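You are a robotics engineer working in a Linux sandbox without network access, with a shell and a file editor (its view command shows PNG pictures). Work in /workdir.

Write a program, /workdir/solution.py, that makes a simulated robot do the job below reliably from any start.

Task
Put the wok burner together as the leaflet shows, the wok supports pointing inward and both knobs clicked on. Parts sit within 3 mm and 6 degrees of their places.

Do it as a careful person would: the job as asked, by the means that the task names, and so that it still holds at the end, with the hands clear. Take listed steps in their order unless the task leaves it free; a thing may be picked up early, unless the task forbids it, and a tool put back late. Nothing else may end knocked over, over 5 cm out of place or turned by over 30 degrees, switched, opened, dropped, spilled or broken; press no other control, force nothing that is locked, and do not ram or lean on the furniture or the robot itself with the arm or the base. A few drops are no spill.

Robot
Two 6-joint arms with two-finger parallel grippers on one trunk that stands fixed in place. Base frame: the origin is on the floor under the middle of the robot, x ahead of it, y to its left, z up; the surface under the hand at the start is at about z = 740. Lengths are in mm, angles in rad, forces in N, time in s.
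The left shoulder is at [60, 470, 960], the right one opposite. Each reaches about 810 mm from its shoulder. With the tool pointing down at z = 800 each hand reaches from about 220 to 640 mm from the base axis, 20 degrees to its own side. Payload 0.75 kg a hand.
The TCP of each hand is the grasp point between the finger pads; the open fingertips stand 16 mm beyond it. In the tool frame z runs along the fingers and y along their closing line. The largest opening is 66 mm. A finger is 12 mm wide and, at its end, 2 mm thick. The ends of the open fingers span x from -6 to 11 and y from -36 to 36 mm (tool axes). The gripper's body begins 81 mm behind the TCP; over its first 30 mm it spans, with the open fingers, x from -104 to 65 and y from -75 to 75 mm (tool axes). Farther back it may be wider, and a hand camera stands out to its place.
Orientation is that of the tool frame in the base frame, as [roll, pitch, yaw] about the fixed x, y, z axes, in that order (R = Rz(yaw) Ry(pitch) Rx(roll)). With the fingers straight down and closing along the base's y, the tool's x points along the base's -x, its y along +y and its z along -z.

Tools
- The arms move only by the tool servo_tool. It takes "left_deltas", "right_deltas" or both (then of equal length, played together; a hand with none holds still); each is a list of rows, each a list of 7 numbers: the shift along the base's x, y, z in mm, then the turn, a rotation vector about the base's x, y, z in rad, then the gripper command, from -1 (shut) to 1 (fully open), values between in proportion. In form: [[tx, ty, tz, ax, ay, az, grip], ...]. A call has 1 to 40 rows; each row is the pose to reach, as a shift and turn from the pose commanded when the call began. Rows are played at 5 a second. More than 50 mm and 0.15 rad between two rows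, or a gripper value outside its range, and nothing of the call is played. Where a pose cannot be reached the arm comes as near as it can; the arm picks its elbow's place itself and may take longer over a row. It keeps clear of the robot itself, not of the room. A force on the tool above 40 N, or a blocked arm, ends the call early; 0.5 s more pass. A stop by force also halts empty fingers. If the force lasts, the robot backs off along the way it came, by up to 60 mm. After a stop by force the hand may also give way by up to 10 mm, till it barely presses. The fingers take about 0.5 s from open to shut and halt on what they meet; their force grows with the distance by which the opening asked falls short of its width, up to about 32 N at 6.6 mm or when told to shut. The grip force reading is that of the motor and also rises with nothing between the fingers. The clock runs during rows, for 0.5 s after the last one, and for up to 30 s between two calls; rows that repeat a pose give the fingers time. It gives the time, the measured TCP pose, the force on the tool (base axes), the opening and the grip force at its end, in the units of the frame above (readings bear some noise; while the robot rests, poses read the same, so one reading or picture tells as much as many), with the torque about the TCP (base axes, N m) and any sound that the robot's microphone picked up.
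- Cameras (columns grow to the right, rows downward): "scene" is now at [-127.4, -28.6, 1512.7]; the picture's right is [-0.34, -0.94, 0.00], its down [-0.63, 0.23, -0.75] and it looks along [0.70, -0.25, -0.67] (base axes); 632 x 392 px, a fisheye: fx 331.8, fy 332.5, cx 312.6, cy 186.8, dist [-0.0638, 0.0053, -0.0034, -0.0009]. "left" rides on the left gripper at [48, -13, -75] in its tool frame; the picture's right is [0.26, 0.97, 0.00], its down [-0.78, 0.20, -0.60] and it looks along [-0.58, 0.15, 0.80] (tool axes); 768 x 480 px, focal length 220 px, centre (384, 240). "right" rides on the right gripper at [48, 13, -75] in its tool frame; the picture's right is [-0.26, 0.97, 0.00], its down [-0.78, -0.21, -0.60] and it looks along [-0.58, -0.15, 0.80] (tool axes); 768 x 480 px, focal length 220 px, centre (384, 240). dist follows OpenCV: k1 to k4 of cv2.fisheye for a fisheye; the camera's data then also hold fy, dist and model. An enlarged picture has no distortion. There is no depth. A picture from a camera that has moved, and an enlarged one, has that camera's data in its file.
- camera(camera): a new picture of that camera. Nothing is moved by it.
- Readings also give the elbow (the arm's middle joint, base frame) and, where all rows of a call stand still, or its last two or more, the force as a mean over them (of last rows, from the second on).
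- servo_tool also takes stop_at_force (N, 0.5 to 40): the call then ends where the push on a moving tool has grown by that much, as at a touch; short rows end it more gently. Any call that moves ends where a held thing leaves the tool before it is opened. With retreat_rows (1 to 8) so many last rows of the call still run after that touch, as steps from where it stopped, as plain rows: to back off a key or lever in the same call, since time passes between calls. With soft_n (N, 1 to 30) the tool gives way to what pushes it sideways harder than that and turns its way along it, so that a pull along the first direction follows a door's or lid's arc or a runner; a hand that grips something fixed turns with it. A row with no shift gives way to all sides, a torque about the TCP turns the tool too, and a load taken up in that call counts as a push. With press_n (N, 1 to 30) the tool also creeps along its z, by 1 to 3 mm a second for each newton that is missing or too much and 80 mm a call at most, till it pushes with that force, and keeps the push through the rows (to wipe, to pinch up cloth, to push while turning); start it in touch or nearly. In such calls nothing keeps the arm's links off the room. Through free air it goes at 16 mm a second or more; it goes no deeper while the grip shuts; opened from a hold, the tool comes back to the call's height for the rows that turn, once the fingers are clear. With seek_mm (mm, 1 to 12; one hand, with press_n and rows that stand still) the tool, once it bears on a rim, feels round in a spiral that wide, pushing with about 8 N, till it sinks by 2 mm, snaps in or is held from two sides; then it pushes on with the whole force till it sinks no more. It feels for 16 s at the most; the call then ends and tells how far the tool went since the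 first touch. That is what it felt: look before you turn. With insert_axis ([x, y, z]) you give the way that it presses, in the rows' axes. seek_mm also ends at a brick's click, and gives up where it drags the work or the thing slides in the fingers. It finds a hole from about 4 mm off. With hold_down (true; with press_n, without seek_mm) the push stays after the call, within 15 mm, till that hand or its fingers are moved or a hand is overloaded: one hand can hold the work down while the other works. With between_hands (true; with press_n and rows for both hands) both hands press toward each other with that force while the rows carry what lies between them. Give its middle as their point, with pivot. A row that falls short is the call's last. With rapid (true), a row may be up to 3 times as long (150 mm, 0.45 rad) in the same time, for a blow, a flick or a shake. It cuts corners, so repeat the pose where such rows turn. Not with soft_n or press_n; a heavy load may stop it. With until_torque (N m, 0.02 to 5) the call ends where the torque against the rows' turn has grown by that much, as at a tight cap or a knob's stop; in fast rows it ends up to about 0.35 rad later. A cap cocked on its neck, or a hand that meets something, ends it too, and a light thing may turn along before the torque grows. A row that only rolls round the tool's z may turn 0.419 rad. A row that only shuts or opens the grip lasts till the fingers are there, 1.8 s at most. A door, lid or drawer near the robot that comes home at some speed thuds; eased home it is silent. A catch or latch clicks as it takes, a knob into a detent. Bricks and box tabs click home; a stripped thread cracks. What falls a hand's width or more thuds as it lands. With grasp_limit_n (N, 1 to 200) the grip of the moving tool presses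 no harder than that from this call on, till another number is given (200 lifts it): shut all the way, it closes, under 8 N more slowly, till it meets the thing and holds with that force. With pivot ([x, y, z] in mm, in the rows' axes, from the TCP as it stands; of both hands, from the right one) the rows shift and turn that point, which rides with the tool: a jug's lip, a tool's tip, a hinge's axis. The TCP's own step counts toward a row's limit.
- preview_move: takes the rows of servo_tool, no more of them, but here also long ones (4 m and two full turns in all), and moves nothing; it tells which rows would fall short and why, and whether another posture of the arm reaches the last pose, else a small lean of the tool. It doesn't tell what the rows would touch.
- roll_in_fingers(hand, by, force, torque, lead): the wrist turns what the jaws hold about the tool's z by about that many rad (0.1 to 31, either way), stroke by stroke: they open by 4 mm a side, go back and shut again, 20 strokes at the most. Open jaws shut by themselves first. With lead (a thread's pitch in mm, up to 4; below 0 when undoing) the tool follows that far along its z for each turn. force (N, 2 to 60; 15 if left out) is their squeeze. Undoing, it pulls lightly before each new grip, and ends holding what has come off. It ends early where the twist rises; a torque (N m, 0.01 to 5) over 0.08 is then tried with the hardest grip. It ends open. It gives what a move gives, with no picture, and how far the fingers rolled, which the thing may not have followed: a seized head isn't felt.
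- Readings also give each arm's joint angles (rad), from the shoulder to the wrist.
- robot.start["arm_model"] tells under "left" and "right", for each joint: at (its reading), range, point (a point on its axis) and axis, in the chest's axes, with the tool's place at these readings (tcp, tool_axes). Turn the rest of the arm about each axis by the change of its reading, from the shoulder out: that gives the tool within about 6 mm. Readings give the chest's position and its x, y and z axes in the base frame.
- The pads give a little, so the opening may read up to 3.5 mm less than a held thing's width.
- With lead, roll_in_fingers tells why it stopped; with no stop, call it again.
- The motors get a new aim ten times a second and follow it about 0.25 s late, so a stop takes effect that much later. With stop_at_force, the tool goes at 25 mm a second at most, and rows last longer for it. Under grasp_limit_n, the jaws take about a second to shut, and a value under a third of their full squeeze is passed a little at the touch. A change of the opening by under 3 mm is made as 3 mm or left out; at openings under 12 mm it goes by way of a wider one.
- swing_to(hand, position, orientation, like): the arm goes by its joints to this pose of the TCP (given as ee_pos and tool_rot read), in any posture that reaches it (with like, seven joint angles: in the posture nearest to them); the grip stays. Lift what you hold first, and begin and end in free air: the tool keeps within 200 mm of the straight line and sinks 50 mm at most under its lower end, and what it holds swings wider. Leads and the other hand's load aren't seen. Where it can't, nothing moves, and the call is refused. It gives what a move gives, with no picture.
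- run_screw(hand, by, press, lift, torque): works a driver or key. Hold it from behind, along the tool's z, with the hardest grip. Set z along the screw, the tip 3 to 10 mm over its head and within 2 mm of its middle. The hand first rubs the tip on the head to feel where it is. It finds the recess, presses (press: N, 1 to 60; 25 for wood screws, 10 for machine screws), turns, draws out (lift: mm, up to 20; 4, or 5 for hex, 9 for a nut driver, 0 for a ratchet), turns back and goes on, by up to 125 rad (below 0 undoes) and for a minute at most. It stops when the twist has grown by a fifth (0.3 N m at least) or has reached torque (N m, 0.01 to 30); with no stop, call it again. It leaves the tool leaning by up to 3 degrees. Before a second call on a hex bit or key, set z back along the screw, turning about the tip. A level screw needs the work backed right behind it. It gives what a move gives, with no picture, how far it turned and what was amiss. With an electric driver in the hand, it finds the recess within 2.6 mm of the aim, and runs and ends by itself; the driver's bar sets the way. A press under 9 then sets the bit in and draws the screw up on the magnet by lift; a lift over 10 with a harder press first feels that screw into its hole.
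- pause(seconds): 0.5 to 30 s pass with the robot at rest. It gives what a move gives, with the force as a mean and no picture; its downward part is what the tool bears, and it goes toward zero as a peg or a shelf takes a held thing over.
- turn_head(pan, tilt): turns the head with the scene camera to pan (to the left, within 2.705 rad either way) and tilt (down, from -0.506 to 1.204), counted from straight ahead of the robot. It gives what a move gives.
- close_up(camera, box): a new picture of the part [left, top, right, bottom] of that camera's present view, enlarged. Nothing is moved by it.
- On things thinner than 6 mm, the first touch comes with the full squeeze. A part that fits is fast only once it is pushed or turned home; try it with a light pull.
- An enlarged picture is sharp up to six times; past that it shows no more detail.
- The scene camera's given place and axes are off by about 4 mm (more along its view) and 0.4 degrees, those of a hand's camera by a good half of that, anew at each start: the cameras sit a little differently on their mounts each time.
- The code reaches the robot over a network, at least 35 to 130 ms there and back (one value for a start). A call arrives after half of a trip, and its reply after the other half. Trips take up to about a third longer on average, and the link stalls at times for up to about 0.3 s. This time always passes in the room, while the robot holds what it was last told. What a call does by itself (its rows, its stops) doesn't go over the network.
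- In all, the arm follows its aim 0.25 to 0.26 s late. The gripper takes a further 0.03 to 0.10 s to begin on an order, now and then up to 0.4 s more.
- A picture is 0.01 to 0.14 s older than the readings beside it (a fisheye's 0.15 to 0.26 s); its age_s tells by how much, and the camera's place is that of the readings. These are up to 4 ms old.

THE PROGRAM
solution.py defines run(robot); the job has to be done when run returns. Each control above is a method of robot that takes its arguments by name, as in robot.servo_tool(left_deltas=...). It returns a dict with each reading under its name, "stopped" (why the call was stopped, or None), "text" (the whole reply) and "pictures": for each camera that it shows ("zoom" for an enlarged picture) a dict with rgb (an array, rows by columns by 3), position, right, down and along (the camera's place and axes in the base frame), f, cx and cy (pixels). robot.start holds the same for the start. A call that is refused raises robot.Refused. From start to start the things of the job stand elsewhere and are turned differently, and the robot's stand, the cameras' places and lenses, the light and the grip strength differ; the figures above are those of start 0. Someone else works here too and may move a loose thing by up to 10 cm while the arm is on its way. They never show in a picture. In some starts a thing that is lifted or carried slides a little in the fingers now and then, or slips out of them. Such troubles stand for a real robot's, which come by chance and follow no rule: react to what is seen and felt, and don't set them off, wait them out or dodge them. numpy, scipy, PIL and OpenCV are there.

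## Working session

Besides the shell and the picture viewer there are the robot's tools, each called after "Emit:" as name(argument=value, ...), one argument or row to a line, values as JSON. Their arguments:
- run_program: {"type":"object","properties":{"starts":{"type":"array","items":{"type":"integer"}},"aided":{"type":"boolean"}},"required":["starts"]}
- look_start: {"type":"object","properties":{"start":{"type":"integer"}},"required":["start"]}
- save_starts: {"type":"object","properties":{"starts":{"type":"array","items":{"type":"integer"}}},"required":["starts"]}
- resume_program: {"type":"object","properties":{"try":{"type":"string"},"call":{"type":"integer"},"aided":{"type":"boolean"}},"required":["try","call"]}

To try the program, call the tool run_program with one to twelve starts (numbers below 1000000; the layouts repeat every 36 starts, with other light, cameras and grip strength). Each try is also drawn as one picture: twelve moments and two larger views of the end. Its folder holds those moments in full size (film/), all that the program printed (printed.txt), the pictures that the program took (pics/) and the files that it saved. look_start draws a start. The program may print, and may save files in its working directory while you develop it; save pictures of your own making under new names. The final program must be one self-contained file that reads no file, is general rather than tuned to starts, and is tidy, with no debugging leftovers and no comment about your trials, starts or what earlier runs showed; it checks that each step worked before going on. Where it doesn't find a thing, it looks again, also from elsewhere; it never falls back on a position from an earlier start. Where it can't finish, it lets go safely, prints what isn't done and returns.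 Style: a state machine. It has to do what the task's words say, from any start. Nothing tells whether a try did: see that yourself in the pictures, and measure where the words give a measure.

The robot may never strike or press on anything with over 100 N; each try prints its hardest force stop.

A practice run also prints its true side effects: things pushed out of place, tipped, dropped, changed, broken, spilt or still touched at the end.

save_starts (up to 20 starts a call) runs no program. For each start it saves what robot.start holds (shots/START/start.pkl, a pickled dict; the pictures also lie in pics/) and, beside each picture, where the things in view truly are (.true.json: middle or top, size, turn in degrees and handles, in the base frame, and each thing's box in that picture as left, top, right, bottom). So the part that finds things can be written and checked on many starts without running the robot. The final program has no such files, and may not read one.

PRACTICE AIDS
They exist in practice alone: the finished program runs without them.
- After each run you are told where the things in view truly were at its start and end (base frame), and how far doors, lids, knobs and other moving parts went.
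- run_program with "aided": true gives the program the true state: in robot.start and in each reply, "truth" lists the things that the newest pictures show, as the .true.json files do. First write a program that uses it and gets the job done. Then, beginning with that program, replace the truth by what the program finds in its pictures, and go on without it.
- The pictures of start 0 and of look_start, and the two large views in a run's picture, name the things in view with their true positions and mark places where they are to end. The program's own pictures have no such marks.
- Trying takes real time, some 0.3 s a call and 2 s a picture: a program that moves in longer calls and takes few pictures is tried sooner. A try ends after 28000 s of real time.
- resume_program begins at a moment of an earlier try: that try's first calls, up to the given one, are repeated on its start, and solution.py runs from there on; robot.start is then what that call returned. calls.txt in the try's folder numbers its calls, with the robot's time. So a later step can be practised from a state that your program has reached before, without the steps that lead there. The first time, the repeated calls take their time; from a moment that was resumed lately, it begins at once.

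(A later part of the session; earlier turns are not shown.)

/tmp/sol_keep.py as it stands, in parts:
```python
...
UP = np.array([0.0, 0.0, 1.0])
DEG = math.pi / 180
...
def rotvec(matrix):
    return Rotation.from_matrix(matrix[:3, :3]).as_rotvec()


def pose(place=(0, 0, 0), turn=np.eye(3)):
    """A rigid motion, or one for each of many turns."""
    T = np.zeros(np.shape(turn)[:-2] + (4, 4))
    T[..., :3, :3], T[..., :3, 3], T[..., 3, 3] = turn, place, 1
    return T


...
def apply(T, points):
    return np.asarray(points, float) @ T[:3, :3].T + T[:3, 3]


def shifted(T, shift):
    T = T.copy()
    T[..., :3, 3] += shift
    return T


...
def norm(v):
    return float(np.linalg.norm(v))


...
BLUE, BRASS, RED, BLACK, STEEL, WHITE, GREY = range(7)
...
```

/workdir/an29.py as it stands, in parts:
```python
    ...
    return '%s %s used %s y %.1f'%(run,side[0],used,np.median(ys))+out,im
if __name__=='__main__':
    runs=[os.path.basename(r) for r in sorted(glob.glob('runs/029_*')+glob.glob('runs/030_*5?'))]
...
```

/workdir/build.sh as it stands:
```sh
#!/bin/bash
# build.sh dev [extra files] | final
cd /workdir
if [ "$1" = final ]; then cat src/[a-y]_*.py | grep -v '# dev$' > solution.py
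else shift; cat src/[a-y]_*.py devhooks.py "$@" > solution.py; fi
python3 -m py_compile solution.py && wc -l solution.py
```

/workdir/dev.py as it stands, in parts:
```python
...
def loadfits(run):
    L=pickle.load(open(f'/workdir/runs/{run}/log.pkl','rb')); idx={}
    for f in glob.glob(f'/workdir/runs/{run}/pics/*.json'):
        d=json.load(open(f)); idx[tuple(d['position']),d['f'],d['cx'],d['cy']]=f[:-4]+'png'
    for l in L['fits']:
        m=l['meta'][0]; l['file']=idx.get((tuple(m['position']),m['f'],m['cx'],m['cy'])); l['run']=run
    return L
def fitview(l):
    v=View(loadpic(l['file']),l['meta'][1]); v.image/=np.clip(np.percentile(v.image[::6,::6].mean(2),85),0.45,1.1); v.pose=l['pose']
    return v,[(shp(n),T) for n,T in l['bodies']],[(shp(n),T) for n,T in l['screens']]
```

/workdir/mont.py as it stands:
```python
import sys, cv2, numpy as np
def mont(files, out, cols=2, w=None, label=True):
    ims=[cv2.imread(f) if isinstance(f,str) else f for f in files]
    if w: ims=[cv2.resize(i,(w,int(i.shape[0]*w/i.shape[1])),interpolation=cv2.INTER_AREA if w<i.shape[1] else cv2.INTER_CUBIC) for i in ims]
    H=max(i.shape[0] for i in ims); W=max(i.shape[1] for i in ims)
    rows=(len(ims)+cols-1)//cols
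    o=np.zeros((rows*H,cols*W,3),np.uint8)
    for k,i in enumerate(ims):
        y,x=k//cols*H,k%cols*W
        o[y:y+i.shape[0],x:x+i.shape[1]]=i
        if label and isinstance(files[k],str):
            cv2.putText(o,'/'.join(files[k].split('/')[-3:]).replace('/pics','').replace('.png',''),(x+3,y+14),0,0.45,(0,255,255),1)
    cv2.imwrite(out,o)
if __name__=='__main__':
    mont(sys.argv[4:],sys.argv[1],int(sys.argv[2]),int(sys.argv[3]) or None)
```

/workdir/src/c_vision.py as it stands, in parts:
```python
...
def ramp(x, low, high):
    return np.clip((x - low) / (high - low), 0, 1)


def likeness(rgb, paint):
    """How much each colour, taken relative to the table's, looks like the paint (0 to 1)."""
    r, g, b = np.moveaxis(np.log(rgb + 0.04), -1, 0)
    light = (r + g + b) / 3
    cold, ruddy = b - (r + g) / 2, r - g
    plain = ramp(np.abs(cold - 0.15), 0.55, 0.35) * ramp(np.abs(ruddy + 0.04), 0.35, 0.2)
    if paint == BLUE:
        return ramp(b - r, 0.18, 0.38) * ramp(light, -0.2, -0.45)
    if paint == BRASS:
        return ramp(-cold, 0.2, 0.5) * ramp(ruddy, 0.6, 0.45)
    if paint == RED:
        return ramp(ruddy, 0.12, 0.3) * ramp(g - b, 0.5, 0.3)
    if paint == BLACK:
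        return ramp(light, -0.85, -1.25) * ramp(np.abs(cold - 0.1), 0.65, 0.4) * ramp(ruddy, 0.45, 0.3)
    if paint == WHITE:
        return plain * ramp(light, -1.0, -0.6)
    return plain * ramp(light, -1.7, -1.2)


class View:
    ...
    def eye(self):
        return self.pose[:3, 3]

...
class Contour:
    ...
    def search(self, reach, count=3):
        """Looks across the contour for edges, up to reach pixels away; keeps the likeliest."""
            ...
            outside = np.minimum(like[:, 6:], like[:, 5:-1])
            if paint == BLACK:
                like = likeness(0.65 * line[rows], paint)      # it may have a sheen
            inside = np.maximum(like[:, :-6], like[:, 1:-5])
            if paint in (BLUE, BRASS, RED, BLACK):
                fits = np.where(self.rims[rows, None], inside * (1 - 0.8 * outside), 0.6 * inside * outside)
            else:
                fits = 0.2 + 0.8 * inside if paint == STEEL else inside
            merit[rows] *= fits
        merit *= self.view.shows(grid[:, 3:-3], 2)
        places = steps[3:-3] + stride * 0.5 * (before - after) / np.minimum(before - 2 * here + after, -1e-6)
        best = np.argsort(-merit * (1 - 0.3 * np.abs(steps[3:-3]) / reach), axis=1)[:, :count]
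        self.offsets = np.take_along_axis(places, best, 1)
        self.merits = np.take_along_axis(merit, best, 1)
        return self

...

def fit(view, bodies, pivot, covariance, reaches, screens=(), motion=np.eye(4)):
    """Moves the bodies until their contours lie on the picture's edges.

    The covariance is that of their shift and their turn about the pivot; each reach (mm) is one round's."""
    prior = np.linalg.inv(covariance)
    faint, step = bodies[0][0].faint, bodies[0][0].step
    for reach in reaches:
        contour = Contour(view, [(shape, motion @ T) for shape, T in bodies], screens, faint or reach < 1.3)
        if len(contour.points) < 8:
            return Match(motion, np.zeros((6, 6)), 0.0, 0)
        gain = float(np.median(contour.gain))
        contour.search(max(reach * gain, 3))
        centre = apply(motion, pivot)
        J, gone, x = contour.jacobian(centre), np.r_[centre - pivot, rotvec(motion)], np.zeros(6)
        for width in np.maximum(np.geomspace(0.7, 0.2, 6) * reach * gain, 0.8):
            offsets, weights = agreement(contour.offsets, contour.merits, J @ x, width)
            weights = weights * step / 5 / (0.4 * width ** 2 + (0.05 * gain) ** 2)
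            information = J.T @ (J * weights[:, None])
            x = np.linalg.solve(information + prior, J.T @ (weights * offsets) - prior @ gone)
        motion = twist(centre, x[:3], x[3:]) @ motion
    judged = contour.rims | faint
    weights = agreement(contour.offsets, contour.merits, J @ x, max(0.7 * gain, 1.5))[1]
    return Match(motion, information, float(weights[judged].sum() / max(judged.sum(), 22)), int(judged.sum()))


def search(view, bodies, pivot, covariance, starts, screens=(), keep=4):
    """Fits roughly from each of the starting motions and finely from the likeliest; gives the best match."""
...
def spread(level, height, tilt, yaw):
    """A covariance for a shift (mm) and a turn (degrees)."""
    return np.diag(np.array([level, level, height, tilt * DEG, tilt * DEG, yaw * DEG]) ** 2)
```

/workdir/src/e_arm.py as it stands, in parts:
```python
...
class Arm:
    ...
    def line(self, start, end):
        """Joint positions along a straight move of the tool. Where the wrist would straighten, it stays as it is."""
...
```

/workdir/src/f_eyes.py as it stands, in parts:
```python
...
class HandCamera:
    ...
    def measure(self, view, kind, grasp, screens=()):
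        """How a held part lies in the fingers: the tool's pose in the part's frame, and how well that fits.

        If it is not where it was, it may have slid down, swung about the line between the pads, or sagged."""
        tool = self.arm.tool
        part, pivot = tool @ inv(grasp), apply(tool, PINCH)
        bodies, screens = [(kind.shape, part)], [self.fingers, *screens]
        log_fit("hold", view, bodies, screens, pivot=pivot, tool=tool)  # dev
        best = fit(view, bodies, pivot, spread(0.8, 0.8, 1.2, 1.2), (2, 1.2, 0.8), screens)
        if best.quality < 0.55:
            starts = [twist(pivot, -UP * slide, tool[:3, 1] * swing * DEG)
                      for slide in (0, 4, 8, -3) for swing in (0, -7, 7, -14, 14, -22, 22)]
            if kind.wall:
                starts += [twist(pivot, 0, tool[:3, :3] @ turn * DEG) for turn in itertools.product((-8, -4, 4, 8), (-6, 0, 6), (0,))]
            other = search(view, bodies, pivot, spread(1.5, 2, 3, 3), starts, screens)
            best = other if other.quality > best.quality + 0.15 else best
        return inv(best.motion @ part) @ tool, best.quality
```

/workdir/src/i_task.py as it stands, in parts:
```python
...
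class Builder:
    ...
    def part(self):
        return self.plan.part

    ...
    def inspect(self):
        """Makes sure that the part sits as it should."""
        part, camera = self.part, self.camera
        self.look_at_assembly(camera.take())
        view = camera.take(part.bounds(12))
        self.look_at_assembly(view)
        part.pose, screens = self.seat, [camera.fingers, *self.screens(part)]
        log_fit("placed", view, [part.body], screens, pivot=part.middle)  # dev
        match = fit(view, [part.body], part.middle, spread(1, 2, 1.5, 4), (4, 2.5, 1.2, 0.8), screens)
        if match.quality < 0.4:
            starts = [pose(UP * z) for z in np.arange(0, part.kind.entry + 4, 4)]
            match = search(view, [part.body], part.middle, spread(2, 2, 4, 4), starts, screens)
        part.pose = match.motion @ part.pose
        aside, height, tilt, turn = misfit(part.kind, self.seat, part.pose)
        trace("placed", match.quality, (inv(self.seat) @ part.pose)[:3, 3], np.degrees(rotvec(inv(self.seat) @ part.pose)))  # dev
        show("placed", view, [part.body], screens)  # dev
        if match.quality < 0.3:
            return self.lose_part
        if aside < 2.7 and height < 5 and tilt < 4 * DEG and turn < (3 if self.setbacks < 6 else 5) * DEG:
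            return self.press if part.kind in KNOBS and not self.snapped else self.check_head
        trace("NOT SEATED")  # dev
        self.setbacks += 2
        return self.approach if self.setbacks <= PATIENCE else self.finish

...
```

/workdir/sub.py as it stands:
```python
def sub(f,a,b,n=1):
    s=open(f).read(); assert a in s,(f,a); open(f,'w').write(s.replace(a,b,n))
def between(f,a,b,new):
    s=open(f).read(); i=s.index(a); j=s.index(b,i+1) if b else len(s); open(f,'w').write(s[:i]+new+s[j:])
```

```bash
cd /workdir && awk '/^== black knob/{p=1} p' runs/033_start90/trace.txt | grep -v "assembly" | cut -c1-170 | tail -100
```

```text
== black knob left [257.2 284.6] seat None spot [303.4  36.9] lean 10.00 cost 2.76
recognise 0.62 0.62 [0. 0. 1.] 0.00
look 0.68 [ 0.  -0.7 -0. ] [-1.2 -0.2 45.3] [  1.8 -11.    4.7  -6.4  39.9   5.1] [ 4.9  1.6 -0.1] #147
look 0.69 [0. 0. 0.] [-1.4 -0.1 24.3] [  1.9 -10.6   3.7  -6.9  40.7   5.5] [ 4.7  1.4 -0.5] #148
at grasp [-0.8 -0.1 -0.3]
  hold 0.62 gap 30.80 [ 5.  -0.3 -4.2] [ -3.4 -10.8  -0.2] #149
  hold 0.53 gap 30.80 [-0.   0.1 -0. ] [-0.   0.1  0. ] #150
set down [-0.5 -0.5 -0.5]
roll call [25.5 42.2]
== black knob right [303.4  36.9] seat 0 spot None lean 5.00 cost 0.18
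recognise 0.72 0.71 [0. 0. 1.] 0.03
look 0.72 [-0.2  1.   0. ] [-0.5 -0.4 43.7] [ 21.    7.9  -5.2 -82.3  33.4  10.6] [1.5 6.6 1.4] #151
look 0.55 [ 0. -0. -0.] [-0.6  0.3 23.8] [ 21.1   7.6  -5.5 -82.1  33.   10.5] [1.4 6.8 1.5] #152
at grasp [-1.2  0.2 -0.1]
  hold 0.57 gap 30.40 [0.4 0.2 0.6] [-0.  -0.1 -0. ] #153
carry cost 0.17
  hold 0.53 gap 30.40 [-0.1 -0.2  0.2] [-0.3 -0.1  0. ] #155
line up [ 0.6 -3.2 32.7] tilt 0.73 turn 0.00
  hold 0.45 gap 30.40 [-0.1 -0.  -0. ] [-0.3  0.2 -0. ] #156
line up [-1.7 -0.9 18.2] tilt 0.68 turn 0.00
  hold 0.46 gap 30.40 [-0.  -0.   0.1] [ 0.1 -0.   0. ] #157
line up [-1.  -0.6 17.6] tilt 0.14 turn 0.00
lower 11 [-0.4 -0.8 11.9]
lower 2.00 [ 0.2 -0.   2.2]
  hold 0.46 gap 30.40 [ 0.1  0.1 -0.1] [ 0.1  0.1 -0. ] #158
lowered [-0.1  0.3  2.9] tilt 0.44
placed 0.42 [ 2.   0.2 12.2] [-1.5 -4.1  0. ] #159
NOT SEATED
  searched 0.40 0.46
look 0.00 [0. 0. 0.] [-1.6 -0.1 43.6] [ 21.7   9.7  -1.4 -64.8  35.2  -0.9] [6.  5.8 4.7] #160
LOST
placed 0.43 [-0.7 -1.4 -0.7] [-3.5  3.3  0. ] #161
NOT SEATED
  searched 0.42 0.44
look 0.00 [0. 0. 0.] [-0.9  0.2 45.4] [ 22.2   9.8  -2.4 -70.9  38.2   4.1] [5.7 7.  4.6] #162
LOST
  sighting black knob 0.30 [ 848.1 -692.2  755.7] [-1.  0.  0.] True
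  sighting black knob 0.41 [ 800.5 -693.2  755.7] [-1.  0.  0.] True #163 #164 #165
  sighting wok support 0.67 [173.4 178.8 757. ] [0. 0. 1.] True
  sighting black knob 0.61 [175.4 224.2 755.7] [-1.  0.  0.] True
look around left [300. 300. 970.] ['black knob'] #166
  sighting black knob 0.54 [ 174.6 -211.   755.7] [-1.  0.  0.] True
look around right [ 300. -300.  970.] ['black knob'] #167
look around left [540. 380. 970.] ['black knob'] #168
look around right [ 540. -380.  970.] ['black knob'] #169
look around left [480. 100. 970.] ['black knob'] #170
  searched 0.00 0.16
  sighting black knob 0.56 [ 535.9 -263.1  751. ] [0. 0. 1.] True
  sighting black knob 0.53 [ 534.1 -255.7  755.7] [-1.  0.  0.] True
look around right [ 480. -100.  970.] ['black knob'] #171
  sighting black knob 0.38 [ 853.6 -693.5  755.7] [-1.  0.  0.] True
  sighting black knob 0.40 [ 825.6 -693.2  755.7] [-1.  0.  0.] True
look around left [200.  80. 970.] ['black knob'] #172
look around right [200. -80. 970.] ['black knob'] #173
NO PLAN black knob
  sighting black knob 0.29 [ 838.4 -692.3  755.7] [-1.  0.  0.] True
  sighting black knob 0.42 [ 799.9 -693.   755.7] [-1.  0.  0.] True #174 #175 #176
  sighting black knob 0.53 [177.1 188.9 755.7] [-1.  0.  0.] True
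  sighting black knob 0.61 [175.4 222.9 755.7] [-1.  0.  0.] True
look around left [300. 300. 970.] ['black knob'] #177
  sighting wok support 0.46 [ 172.9 -180.8  757. ] [0. 0. 1.] True
  sighting black knob 0.55 [ 175.  -210.2  755.7] [-1.  0.  0.] True
look around right [ 300. -300.  970.] ['black knob'] #178
look around left [540. 380. 970.] ['black knob'] #179
look around right [ 540. -380.  970.] ['black knob'] #180
look around left [480. 100. 970.] ['black knob'] #181
  searched 0.17 0.17
  sighting black knob 0.42 [ 844.2 -688.6  755.7] [-1.  0.  0.] True
  sighting black knob 0.58 [ 530.8 -261.2  751. ] [0. 0. 1.] True
  sighting black knob 0.52 [499.8 -69.6 755.7] [-1.  0.  0.] True
look around right [ 480. -100.  970.] ['black knob'] #182
  sighting black knob 0.36 [ 854.  -692.4  755.7] [-1.  0.  0.] True
  sighting black knob 0.41 [ 824.9 -691.4  755.7] [-1.  0.  0.] True
look around left [200.  80. 970.] ['black knob'] #183
look around right [200. -80. 970.] ['black knob'] #184
NO PLAN black knob
  sighting black knob 0.29 [ 838.5 -692.3  755.7] [-1.  0.  0.] True
  sighting black knob 0.41 [ 800.1 -693.   755.7] [-1.  0.  0.] True #185 #186 #187
  sighting black knob 0.55 [177.3 189.  755.7] [-1.  0.  0.] True
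  sighting black knob 0.58 [175.6 218.3 755.7] [-1.  0.  0.] True
look around left [300. 300. 970.] ['black knob'] #188
  sighting wok support 0.52 [ 172.8 -181.   757. ] [0. 0. 1.] True
  sighting black knob 0.47 [ 177.4 -208.9  755.7] [-1.  0.  0.] True
look around right [ 300. -300.  970.] ['black knob'] #189
look around left [540. 380. 970.] ['black knob'] #190
look around right [ 540. -380.  970.] ['black knob'] #191
look around left [480. 100. 970.] ['black knob'] #192
  searched 0.00 0.03
  sighting black knob 0.51 [ 536.7 -258.2  751. ] [0. 0. 1.] True
  sighting black knob 0.43 [ 855.9 -692.6  755.7] [-1.  0.  0.] True
  sighting black knob 0.54 [ 514.7 -231.   755.7] [-1.  0.  0.] True
look around right [ 480. -100.  970.] ['black knob'] #193
  sighting black knob 0.39 [ 851.5 -693.5  755.7] [-1.  0.  0.] True
  sighting black knob 0.39 [ 823.9 -690.3  755.7] [-1.  0.  0.] True
look around left [200.  80. 970.] ['black knob'] #194
look around right [200. -80. 970.] ['black knob'] #195
```

```bash
cd /workdir && d=runs/033_start90/v; python3 mont.py v/a.png 2 768 $d/152_* $d/156_* $d/158_* $d/159_* $d/160_* $d/161_*
```

```text
(no output)
```

View /workdir/v/a.png

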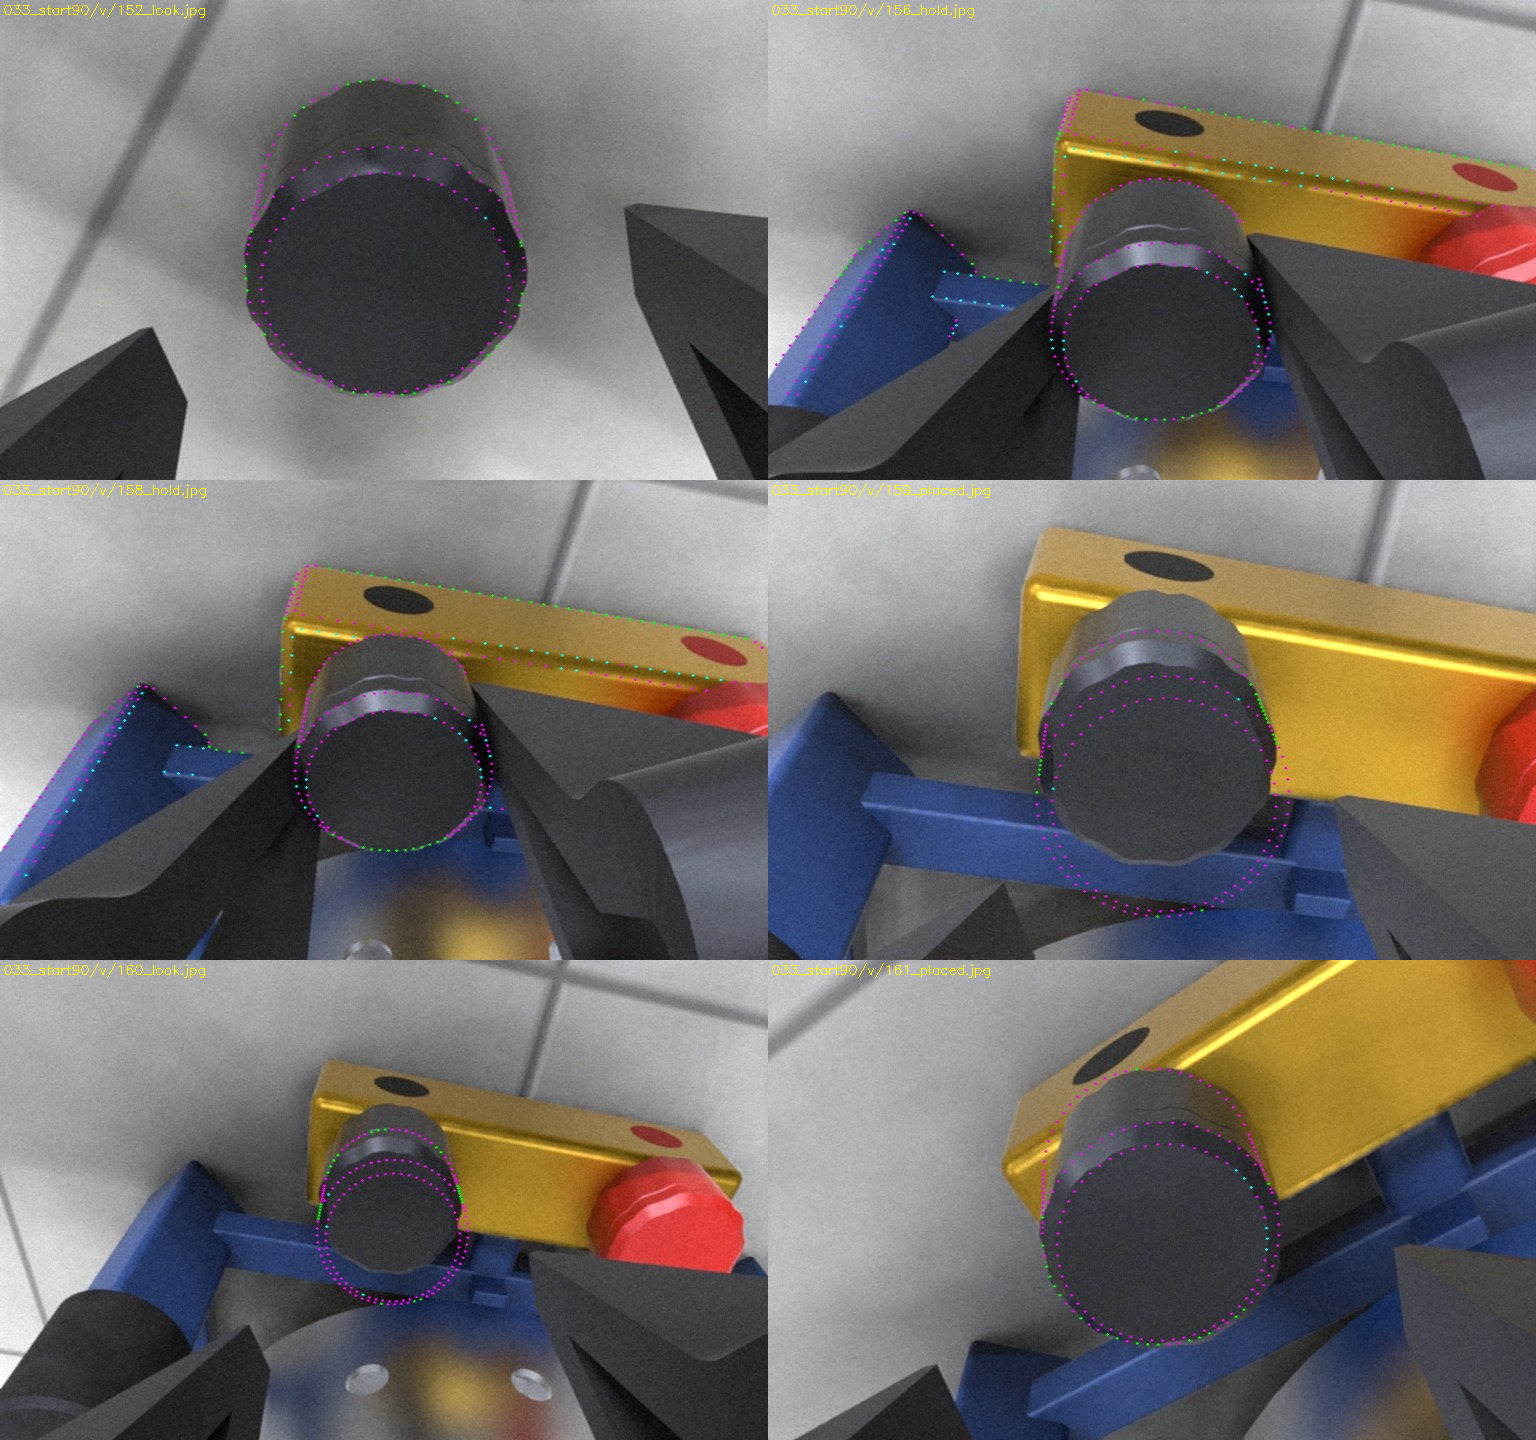

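```bash
cd /workdir && cat > an33.py <<'E'
from dev import *
import dev
src=open('src/c_vision.py').read()
def variant(new):
    g=dict(vars(dev)); s=src
    if new:
        a="            merit[rows] *= fits\n"; assert a in s
        s=s.replace(a,new+a)
    exec(s,g); return g
NEW='''            if paint == BLACK:
                dim = likeness(%s * line[rows], paint)[:, :-6]
                step = np.log(line[rows, 6:] + 0.04) - np.log(line[rows, :-6] + 0.04)
                fits = np.maximum(fits, self.rims[rows, None] * dim * ramp(step.max(2), %s, %s))
'''
V={'old':variant(None),'a':variant(NEW%(0.45,0.12,0.35)),'b':variant(NEW%(0.52,0.2,0.45))}
def runfit(g,l,v,b,s,start=np.eye(4)):
    if l['tag']=='hold': return g['fit'](v,b,l['pivot'],spread(0.8,0.8,1.2,1.2),(2,1.2,0.8),s,start)
    if l['tag']=='placed': return g['fit'](v,b,l['pivot'],spread(1,2,1.5,4),(4,2.5,1.2,0.8),s,start)
    return g['fit'](v,b,l['pivot'],l['covariance'],(2*l['step'],l['step'],1.2,0.8),s,l['motion'])
if __name__=='__main__':
    kind=sys.argv[1]; R=collections.defaultdict(list)
    for run in sorted(glob.glob('runs/03[123]_*')):
        run=run[5:]
        for l in loadfits(run)['fits']:
            if l['bodies'][0][0]!=kind or not l['file']: continue
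            v,b,s=fitview(l)
            for k,g in V.items():
                m=runfit(g,l,v,b,s); d=apply(m.motion,l['pivot'])-l['pivot']
                w=0
                if l['tag']=='placed':
                    bb=[(b[0][0],shifted(b[0][1],UP*12))]; w=runfit(g,l,v,bb,s); w=w.quality if (w.motion@bb[0][1]-b[0][1])[2,3]>6 else 0
                R[l['tag'],k].append((m.quality,norm(d[:2]),d[2],norm(rotvec(m.motion)[:2])/DEG,w))
    for k in sorted(R):
        a=np.array(R[k]); print(k,len(a),'q',np.percentile(a[:,0],(0,5,25,50,90)),'aside',np.percentile(a[:,1],(50,90)),'z',np.percentile(a[:,2],(10,50,90)),'tilt',np.percentile(a[:,3],(50,90)),'wrong',np.percentile(a[:,4],(50,90,100)))
E
(python3 an33.py "black knob" > t1.txt &  python3 an33.py "wok support" > t2.txt; wait); cat t1.txt t2.txt; grep -B12 -A3 "force on the tool passed" runs/033_start87/trace.txt | cut -c1-160
```

```text
('hold', 'a') 131 q [0.52 0.61 0.67 0.72 0.85] aside [0.14 0.47] z [-0.16  0.08  0.63] tilt [0.26 0.6 ] wrong [0. 0. 0.]
('hold', 'b') 131 q [0.51 0.56 0.63 0.69 0.81] aside [0.12 0.5 ] z [-0.17  0.07  0.6 ] tilt [0.27 0.59] wrong [0. 0. 0.]
('hold', 'old') 131 q [0.42 0.46 0.53 0.58 0.71] aside [0.13 0.63] z [-0.26  0.01  0.35] tilt [0.26 0.57] wrong [0. 0. 0.]
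('locate', 'a') 63 q [0.   0.58 0.73 0.82 0.88] aside [0.71 2.89] z [-0.01  0.44  2.01] tilt [0.06 0.16] wrong [0. 0. 0.]
('locate', 'b') 63 q [0.   0.55 0.69 0.79 0.86] aside [0.65 2.88] z [-0.07  0.4   2.01] tilt [0.06 0.16] wrong [0. 0. 0.]
('locate', 'old') 63 q [0.   0.53 0.64 0.7  0.82] aside [0.68 2.84] z [-0.15  0.37  1.94] tilt [0.06 0.16] wrong [0. 0. 0.]
('placed', 'a') 28 q [0.48 0.51 0.59 0.64 0.76] aside [0.4  0.85] z [-0.27  0.41  1.33] tilt [0.48 0.86] wrong [0.36 0.41 0.72]
('placed', 'b') 28 q [0.41 0.48 0.56 0.62 0.75] aside [0.46 0.76] z [-0.15  0.32  1.21] tilt [0.51 0.69] wrong [0.35 0.41 0.7 ]
('placed', 'old') 28 q [0.36 0.42 0.49 0.55 0.66] aside [0.46 1.04] z [-0.22  0.33  1.17] tilt [0.47 0.76] wrong [0.32 0.4  0.67]
('hold', 'a') 480 q [0.21 0.67 0.75 0.8  0.89] aside [0.09 0.58] z [-0.15  0.    0.22] tilt [0.14 0.5 ] wrong [0. 0. 0.]
('hold', 'b') 480 q [0.2  0.66 0.74 0.79 0.88] aside [0.09 0.58] z [-0.15  0.    0.22] tilt [0.14 0.5 ] wrong [0. 0. 0.]
('hold', 'old') 480 q [0.19 0.59 0.67 0.73 0.84] aside [0.08 0.58] z [-0.15 -0.    0.23] tilt [0.14 0.52] wrong [0. 0. 0.]
('locate', 'a') 261 q [0.   0.92 0.97 0.99 1.  ] aside [0.57 4.2 ] z [-0.67  0.16  1.2 ] tilt [0.11 0.36] wrong [0. 0. 0.]
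('locate', 'b') 261 q [0.   0.91 0.97 0.99 1.  ] aside [0.57 4.2 ] z [-0.67  0.16  1.2 ] tilt [0.11 0.36] wrong [0. 0. 0.]
('locate', 'old') 261 q [0.   0.87 0.95 0.98 0.99] aside [0.57 4.2 ] z [-0.63  0.17  1.2 ] tilt [0.11 0.35] wrong [0. 0. 0.]
('placed', 'a') 104 q [0.78 0.8  0.87 0.9  0.97] aside [0.47 0.77] z [-0.95 -0.36  0.39] tilt [0.16 0.32] wrong [0.37 0.53 0.71]
('placed', 'b') 104 q [0.77 0.8  0.85 0.89 0.96] aside [0.47 0.77] z [-0.94 -0.35  0.39] tilt [0.16 0.32] wrong [0.37 0.51 0.71]
('placed', 'old') 104 q [0.7  0.76 0.8  0.86 0.91] aside [0.47 0.78] z [-0.94 -0.36  0.39] tilt [0.16 0.32] wrong [0.35 0.51 0.7 ]
lowered [-0.6 -1.3  3.7] tilt 0.44
  assembly 0.72 [  2.3  -0.7  -3.2   0.7 -19.4 -43.3] [-5.  -0.6  0.3]
  assembly 0.75 [  2.2  -0.7  -3.2   1.3 -19.8 -43.2] [-5.  -0.6  0.2]
placed 0.66 [-0.1 -0.4  0.3] [ 0.4 -0.2 -0. ] #160
push [ 1.6 -1.2  3.4] [-4.6 13.9 13.7]
push [ 1.7 -1.1  3.2] [-9.5 24.5 20.4]
  assembly 0.72 [  2.3  -0.9  -3.    1.2 -20.2 -42.8] [-4.7 -0.8  0.3]
push [-0.2 -0.5  3.8] [ 11.2 -26.6   0.5]
push [-0.2  0.6  3.7] [1.3 0.  4.9]
push [-0.7  1.2  3.2] [  5.8 -18.   10.8]
push [-0.7  1.7  3. ] [  8.2 -19.8  19.1]
push [-1.3  3.5  2.8] [  7.3 -17.3  22.1]
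!! heard: snap stops so far: 1, the hardest at 40 N stopped in row 4 (left hand): the force on the tool passed its limit at 40 N (the readings are from after th
BLOCKED press stopped in row 4 (left hand): the force on the tool passed its limit at 40 N (the readings are from after the stop); the commanded pose is now the
!! stops so far: 1, the hardest at 40 N
!! stops so far: 1, the hardest at 40 N
!! stops so far: 1, the hardest at 40 N
```

```bash
cd /workdir && python3 - <<'E'
s=open('an33.py').read()
s=s.replace("V={'old':variant(None),'a':variant(NEW%(0.45,0.12,0.35)),'b':variant(NEW%(0.52,0.2,0.45))}",
'''NEW2=NEW.replace("np.maximum(fits, self.rims[rows, None] * dim * ramp(step.max(2), %s, %s))","np.where(self.rims[rows, None], dim * ramp(step.max(2), %s, %s), fits)")
V={'old':variant(None),'a':variant(NEW%(0.45,0.12,0.35)),'c':variant(NEW2%(0.45,0.12,0.35))}''')
open('an33.py','w').write(s)
E
(python3 an33.py "black knob" > t1.txt; python3 an33.py "burner head" >> t1.txt ) &  python3 an33.py "wok support" > t2.txt; wait; cat t1.txt t2.txt | cut -c1-175
```

```text
('hold', 'a') 131 q [0.52 0.61 0.67 0.72 0.85] aside [0.14 0.47] z [-0.16  0.08  0.63] tilt [0.26 0.6 ] wrong [0. 0. 0.]
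('hold', 'c') 131 q [0.41 0.49 0.59 0.65 0.81] aside [0.16 0.48] z [-0.21  0.06  0.63] tilt [0.29 0.64] wrong [0. 0. 0.]
('hold', 'old') 131 q [0.42 0.46 0.53 0.58 0.71] aside [0.13 0.63] z [-0.26  0.01  0.35] tilt [0.26 0.57] wrong [0. 0. 0.]
('locate', 'a') 63 q [0.   0.58 0.73 0.82 0.88] aside [0.71 2.89] z [-0.01  0.44  2.01] tilt [0.06 0.16] wrong [0. 0. 0.]
('locate', 'c') 63 q [0.   0.56 0.7  0.79 0.88] aside [0.67 2.9 ] z [0.   0.44 1.98] tilt [0.05 0.16] wrong [0. 0. 0.]
('locate', 'old') 63 q [0.   0.53 0.64 0.7  0.82] aside [0.68 2.84] z [-0.15  0.37  1.94] tilt [0.06 0.16] wrong [0. 0. 0.]
('placed', 'a') 28 q [0.48 0.51 0.59 0.64 0.76] aside [0.4  0.85] z [-0.27  0.41  1.33] tilt [0.48 0.86] wrong [0.36 0.41 0.72]
('placed', 'c') 28 q [0.43 0.48 0.55 0.62 0.72] aside [0.36 0.76] z [-0.43  0.29  0.99] tilt [0.53 0.91] wrong [0.27 0.36 0.67]
('placed', 'old') 28 q [0.36 0.42 0.49 0.55 0.66] aside [0.46 1.04] z [-0.22  0.33  1.17] tilt [0.47 0.76] wrong [0.32 0.4  0.67]
('hold', 'a') 137 q [0.88 0.91 0.93 0.94 0.96] aside [0.03 0.39] z [-0.07  0.    0.19] tilt [0.05 0.37] wrong [0. 0. 0.]
('hold', 'c') 137 q [0.88 0.9  0.93 0.94 0.96] aside [0.03 0.39] z [-0.07  0.    0.19] tilt [0.05 0.37] wrong [0. 0. 0.]
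('hold', 'old') 137 q [0.86 0.89 0.91 0.93 0.95] aside [0.03 0.39] z [-0.07  0.    0.19] tilt [0.05 0.37] wrong [0. 0. 0.]
('locate', 'a') 1248 q [0.08 0.77 0.86 0.92 0.96] aside [0.23 0.6 ] z [-0.15  0.02  0.21] tilt [0.13 0.35] wrong [0. 0. 0.]
('locate', 'c') 1248 q [0.06 0.75 0.85 0.92 0.96] aside [0.23 0.6 ] z [-0.15  0.02  0.21] tilt [0.13 0.35] wrong [0. 0. 0.]
('locate', 'old') 1248 q [0.07 0.72 0.84 0.9  0.95] aside [0.23 0.6 ] z [-0.15  0.02  0.21] tilt [0.13 0.35] wrong [0. 0. 0.]
('placed', 'a') 26 q [0.89 0.91 0.93 0.94 0.96] aside [0.6  0.75] z [0.32 0.39 0.43] tilt [0.09 0.14] wrong [0.18 0.21 0.23]
('placed', 'c') 26 q [0.89 0.91 0.93 0.94 0.95] aside [0.6  0.75] z [0.32 0.39 0.43] tilt [0.09 0.14] wrong [0.13 0.19 0.19]
('placed', 'old') 26 q [0.88 0.91 0.92 0.93 0.94] aside [0.6  0.75] z [0.32 0.39 0.43] tilt [0.09 0.14] wrong [0.17 0.21 0.22]
('hold', 'a') 480 q [0.21 0.67 0.75 0.8  0.89] aside [0.09 0.58] z [-0.15  0.    0.22] tilt [0.14 0.5 ] wrong [0. 0. 0.]
('hold', 'c') 480 q [0.19 0.6  0.71 0.77 0.87] aside [0.09 0.58] z [-0.17 -0.01  0.21] tilt [0.13 0.5 ] wrong [0. 0. 0.]
('hold', 'old') 480 q [0.19 0.59 0.67 0.73 0.84] aside [0.08 0.58] z [-0.15 -0.    0.23] tilt [0.14 0.52] wrong [0. 0. 0.]
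('locate', 'a') 261 q [0.   0.92 0.97 0.99 1.  ] aside [0.57 4.2 ] z [-0.67  0.16  1.2 ] tilt [0.11 0.36] wrong [0. 0. 0.]
('locate', 'c') 261 q [0.   0.91 0.97 0.99 1.  ] aside [0.57 4.2 ] z [-0.68  0.16  1.2 ] tilt [0.11 0.36] wrong [0. 0. 0.]
('locate', 'old') 261 q [0.   0.87 0.95 0.98 0.99] aside [0.57 4.2 ] z [-0.63  0.17  1.2 ] tilt [0.11 0.35] wrong [0. 0. 0.]
('placed', 'a') 104 q [0.78 0.8  0.87 0.9  0.97] aside [0.47 0.77] z [-0.95 -0.36  0.39] tilt [0.16 0.32] wrong [0.37 0.53 0.71]
('placed', 'c') 104 q [0.67 0.75 0.82 0.87 0.97] aside [0.47 0.77] z [-0.95 -0.36  0.39] tilt [0.16 0.32] wrong [0.34 0.51 0.68]
('placed', 'old') 104 q [0.7  0.76 0.8  0.86 0.91] aside [0.47 0.78] z [-0.94 -0.36  0.39] tilt [0.16 0.32] wrong [0.35 0.51 0.7 ]
```

```bash
cd /workdir && cat > ed.py <<'E'
from sub import *
f='src/c_vision.py'
sub(f,'''            merit[rows] *= fits
''','''            if paint == BLACK:            # where it shines, it is still darker than what lies behind it
                rise = np.log((line[rows, 6:] + 0.04) / (line[rows, :-6] + 0.04)).max(2)
                dim = likeness(0.45 * line[rows, :-6], paint) * ramp(rise, 0.12, 0.35)
                fits = np.maximum(fits, dim * self.rims[rows, None])
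            merit[rows] *= fits
''')
sub('src/f_eyes.py','if best.quality < 0.55:','if best.quality < 0.6:')
f='src/i_task.py'
sub(f,'''        if match.quality < 0.4:
            starts = [pose(UP * z) for z in np.arange(0, part.kind.entry + 4, 4)]
            match = search(view, [part.body], part.middle, spread(2, 2, 4, 4), starts, screens)
''','''        if match.quality < 0.55:
            starts = [pose(UP * z) for z in np.arange(0, part.kind.entry + 4, 4)]
            other = search(view, [part.body], part.middle, spread(2, 2, 4, 4), starts, screens)
            match = other if other.quality > match.quality + 0.1 else match
''')
sub(f,'''        if aside < 2.7 and height < 5 and tilt < 4 * DEG and turn < (3 if self.setbacks < 6 else 5) * DEG:''',
'''        level = tilt < max(4 * DEG, 2 / part.kind.radius)
        if aside < 2.7 and height < 5 and level and turn < (3 if self.setbacks < 6 else 5) * DEG:''')
E
python3 ed.py && ./build.sh dev && awk '/^== black knob/{p=1} p' runs/033_start82/trace.txt | grep -v "assembly" | cut -c1-170 | head -70
```

```text
2239 solution.py
== black knob right [253.3  15.4] seat 0 spot None lean 10.00 cost 0.80
recognise 0.65 0.65 [0. 0. 1.] 0.00
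look 0.63 [-0.3  0.5  0. ] [-0.9 -2.6 43. ] [   0.5    6.8  -10.7  -20.4   -1.5 -125. ] [-17.5   3.2   0.2] #145
look 0.60 [0. 0. 0.] [-0.1  2.2 26.9] [   0.9    7.2  -10.8  -20.    -1.1 -124.9] [-17.6   3.    0.2] #146
at grasp [-0.2 -0.4  0.4]
  hold 0.43 gap 30.70 [0.1 0.4 0. ] [ 0.4 -0.  -0. ] #147
carry cost 0.24
  hold 0.51 gap 30.70 [ 0.1  0.1 -0.3] [-0.2  0.1 -0. ] #149
line up [-1.3  0.  32.9] tilt 0.33 turn 0.00
  hold 0.51 gap 30.70 [-0.   0.1 -0.1] [ 0.1 -0.  -0. ] #150
line up [-1.4  0.4 17.7] tilt 0.21 turn 0.00
lower 11 [ 3.1 -3.2 14.6]
  hold 0.57 gap 30.70 [-0.1  0.4 -0.6] [ 0.9  0.6 -0. ] #151
lowered [ 2.5 -2.7 13.3] tilt 0.39
  hold 0.59 gap 30.70 [-0.   0.2 -0.1] [ 0.4  0.5 -0. ] #152
line up [ 3.4 -2.9 19.8] tilt 0.85 turn 0.00
  hold 0.58 gap 30.70 [-0.   0.1  0. ] [ 0.5 -0.2  0. ] #153
line up [-0.7  0.4 16.8] tilt 0.74 turn 0.00
lower 11 [ 0.2  0.6 11.7]
lower 2.00 [1.  0.9 2.8]
  searched 0.44 0.65
  hold 0.61 gap 30.70 [ 0.1  0.1 -0.2] [ 0.2 -0.3 -0. ] #154
lowered [-1.9  2.7  6.3] tilt 1.31
  hold 0.56 gap 30.70 [-0.1  0.1  0.2] [0.3 0.1 0. ] #155
line up [-2.9  2.6 20.2] tilt 1.28 turn 0.00
  hold 0.57 gap 30.70 [-0.1 -0.1  0.1] [-0.1 -0.   0. ] #156
line up [ 0.6 -0.3 18.8] tilt 0.30 turn 0.00
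lower 11 [ 1.2 -0.5 17.4]
  hold 0.59 gap 30.90 [ 0.2 -0.2  0.5] [ 0.2 -0.7  0. ] #157
lowered [ 0.8 -0.5 17.5] tilt 1.09
  hold 0.57 gap 30.90 [0.  0.  0.3] [ 0.1 -0.1 -0. ] #158
line up [ 0.1 -1.1 19.9] tilt 1.20 turn 0.00
lower 11 [ 0.6 -2.1 18.1]
  hold 0.54 gap 30.90 [-0.  -0.   0.1] [ 0.3 -0.4  0. ] #159
lowered [ 0.2 -2.4 17.6] tilt 0.53
  hold 0.58 gap 30.90 [0.1 0.  0.2] [ 0.3 -0.4 -0. ] #160
line up [ 2.3 -2.6 18.7] tilt 0.94 turn 0.00
  hold 0.53 gap 30.90 [-0.  -0.1  0.4] [-0.2 -0.1  0. ] #161
line up [-0.2 -0.8 18.8] tilt 0.37 turn 0.00
lower 11 [-0.1  0.8 16.9]
lower 2.00 [-0.1  1.3  4.6]
  hold 0.53 gap 30.70 [ 0.1 -0.   0.2] [ 0.1 -0.5  0. ] #162
lowered [-1.1  1.7  4.9] tilt 0.53
placed 0.72 [-1.1  1.3  4.6] [0.7 0.2 0. ] #163
!! heard: snap
push [0.7 1.6 5.4] [-0.5  2.4 25.4]
roll call [26.]
twists [ 533.6 -185.    85.1  -45.5  533.7   -4.1   82.2   45.6  353.5 -184.5   87.1 -135.   354.1   -4.8   85.2  135.2] #164
```

```bash
cd /workdir && d=runs/033_start82/v; python3 mont.py v/a.png 3 512 $d/148_* $d/150_* $d/151_* $d/153_* $d/154_* $d/156_* $d/157_* $d/159_* $d/162_* ; awk '/^== black knob/{p=1} p' runs/033_start82/trace.txt | grep "assembly" | cut -c1-170 | head -20; grep -E "^calibrate" runs/033_start82/trace.txt
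```

```text
  assembly 0.67 [   0.4    6.4  -10.9  -15.4   -5.2 -126.6] [-17.6   2.4   1.8] #148
  assembly 0.59 [   0.6    6.1  -11.   -16.5   -5.6 -127. ] [-17.7   2.2   1.9]
  assembly 0.56 [   0.6    5.9  -11.5  -18.4   -5.2 -126.2] [-17.7   2.1   1.4]
  assembly 0.72 [   0.9    6.1  -11.6  -19.3   -4.2 -126.1] [-17.9   2.3   1.3]
  assembly 0.71 [   1.     5.9  -11.7  -20.3   -4.  -125.6] [-18.1   2.2   1.2]
  assembly 0.52 [   1.     5.6  -11.9  -21.7   -4.3 -124.5] [-18.3   2.    1. ]
  assembly 0.65 [  -0.5    0.6  -12.6  -11.9  -11.  -129.5] [-19.6  -3.    2.6]
  assembly 0.61 [  -1.1    0.5  -12.7   -7.5  -10.7 -133.9] [-18.8  -3.3   2.8]
  assembly 0.61 [  -0.8    0.2  -12.9   -4.3  -11.7 -136. ] [-18.2  -2.6   2.9]
  assembly 0.63 [  -0.7    0.3  -12.5   -1.8  -11.6 -137.7] [-18.2  -2.8   3.3]
  assembly 0.64 [  -1.     0.3  -12.6   -1.5  -10.4 -138.4] [-17.9  -2.6   3.7]
  assembly 0.64 [  -1.     0.5  -12.5    0.5  -10.6 -139.8] [-17.6  -2.3   3.7]
  assembly 0.65 [  -1.3    0.4  -12.7    0.7   -9.3 -140.6] [-17.4  -1.8   4. ]
  assembly 0.65 [  -1.6    0.3  -12.6    2.2   -8.7 -141.2] [-17.3  -1.9   4.3]
  assembly 0.55 [  -1.5    1.   -12.     2.2   -8.9 -142.5] [-17.2  -2.2   4.8]
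  assembly 0.56 [  -2.4    2.4  -11.8   -0.6  -11.3 -141.9] [-16.7  -2.3   5.8]
  assembly 0.49 [  -2.5    2.7  -11.2    1.6  -11.5 -141.9] [-16.7  -2.2   5.5]
calibrate left 0.74 [-12.7  -3.2   2.8   7.5 -17.5  10.5] [-10.4   3.5  -0.3] [ 1.2 -0.3 -2.1] #5
calibrate left 0.92 [ -9.2  -2.3   3.8   8.7 -13.6  14.7] [-11.7   2.1   0.1] [ 1.1 -0.3 -1.9] #6
calibrate right 0.89 [  20.9   -8.2    9.2  -25.3   -8.  -101.2] [-8.2  0.1  0.7] [ 1.3 -0.6  1.2] #7
calibrate right 0.86 [  12.6   -8.9    3.6  -17.7   -7.4 -114.6] [-11.2   1.1  -1. ] [ 1.2 -0.4  1.3] #8
```

View /workdir/v/a.png

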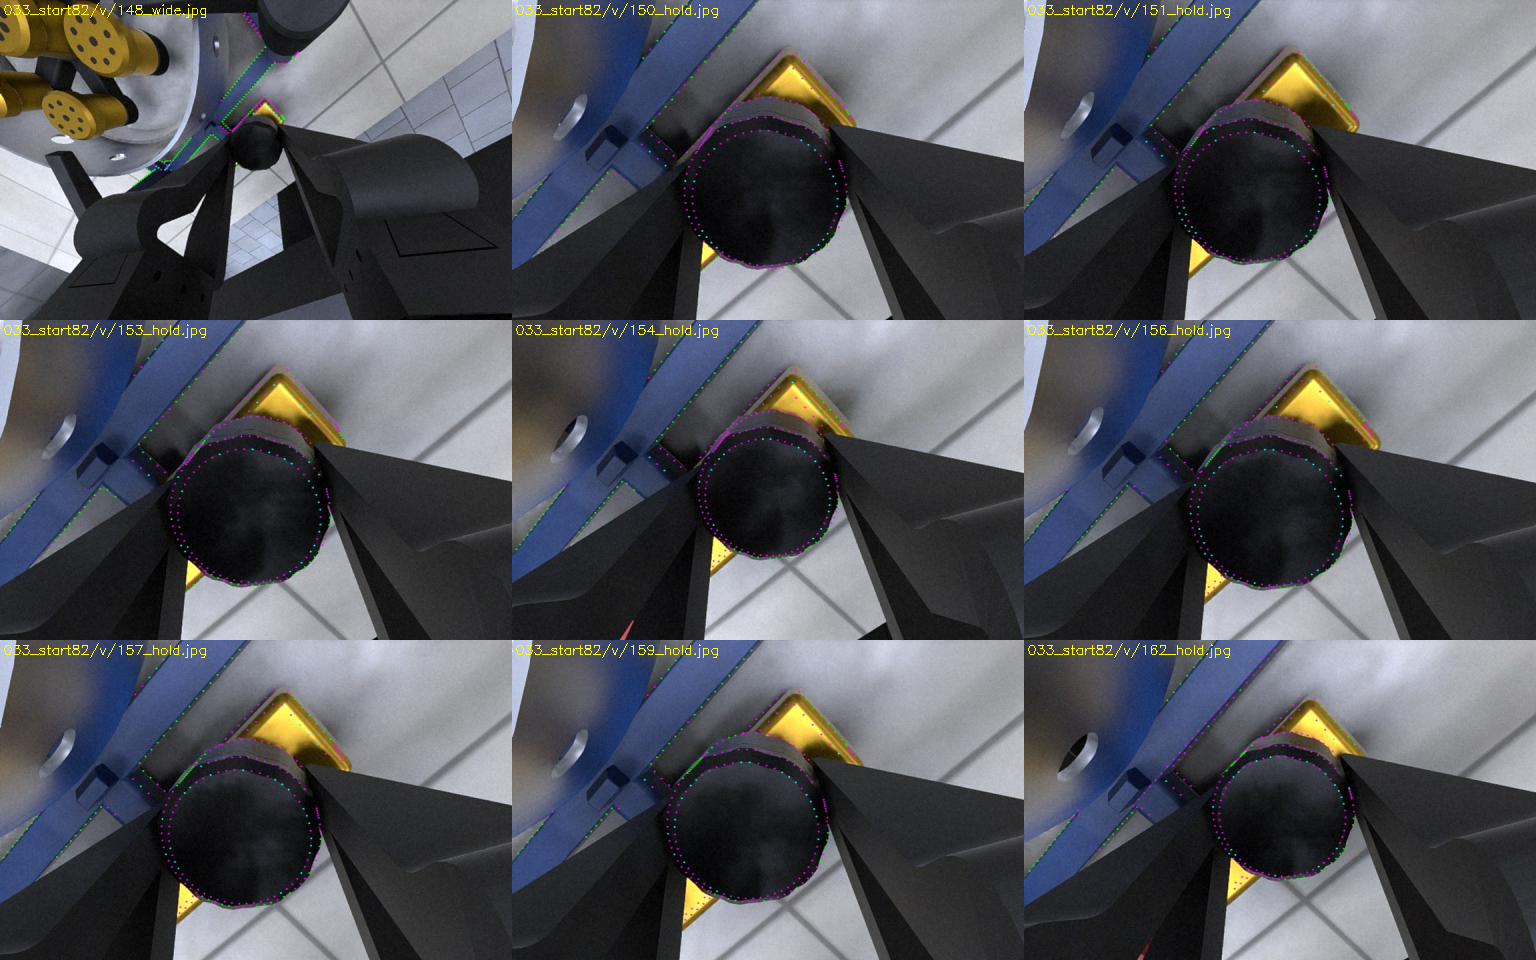

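```bash
cd /workdir && for r in runs/02[89]_* runs/03*; do awk -v R=${r#runs/} '/^==/{k=$2" "$3} /searched/{ if ($3>$2+0.15 && $3>0.4) {s=$2" "$3; getline; print R, k, s, "|", substr($0,1,110)} }' $r/trace.txt; done
```

```text
028_start3 wind ring 0.47 0.70 | look 0.70 [-2.3  1.3  0. ] [ 2.6 -4.7 44.2] [ 26.6  -6.1  14.2 -56.    6.4  41.3] #89
029_start44 small cap 0.22 0.74 |   head [ 0.9 -3.1 28. ] [ 0.1  0.6 32.4]
029_start44 small cap 0.32 0.82 |   head [ 1. -3. 28.] [ 0.   0.5 32.3]
029_start44 small cap 0.41 0.83 |   head [ 1. -3. 28.] [ 0.1  0.4 32.5]
029_start44 small cap 0.38 0.86 |   head [ 0.9 -3.  28. ] [-0.   0.5 31.6]
029_start44 small cap 0.30 0.69 |   head [ 1. -3. 28.] [ 0.   0.3 31.1]
029_start50 small cap 0.29 0.54 |   head [ 0.3 -2.8 28.2] [-0.5  0.4 90. ]
029_start50 small cap 0.15 0.84 |   head [ 0.3 -2.8 28.2] [-0.5  0.4 89.7]
029_start50 small cap 0.31 0.92 |   head [ 0.3 -2.7 28.2] [-0.4  0.3 90. ]
030_start50 red knob 0.49 0.66 |   assembly 0.66 [ 23.1 -11.1 -11.2 -84.4  89.6  49.3] [13.2 12.1  6. ]
030_start50 red knob 0.37 0.55 |   assembly 0.55 [  24.9  -14.2  -12.5 -105.2  106.2   65.8] [15.7 11.7  6.9]
033_start82 black knob 0.44 0.65 |   assembly 0.65 [  -0.5    0.6  -12.6  -11.9  -11.  -129.5] [-19.6  -3.    2.6]
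```

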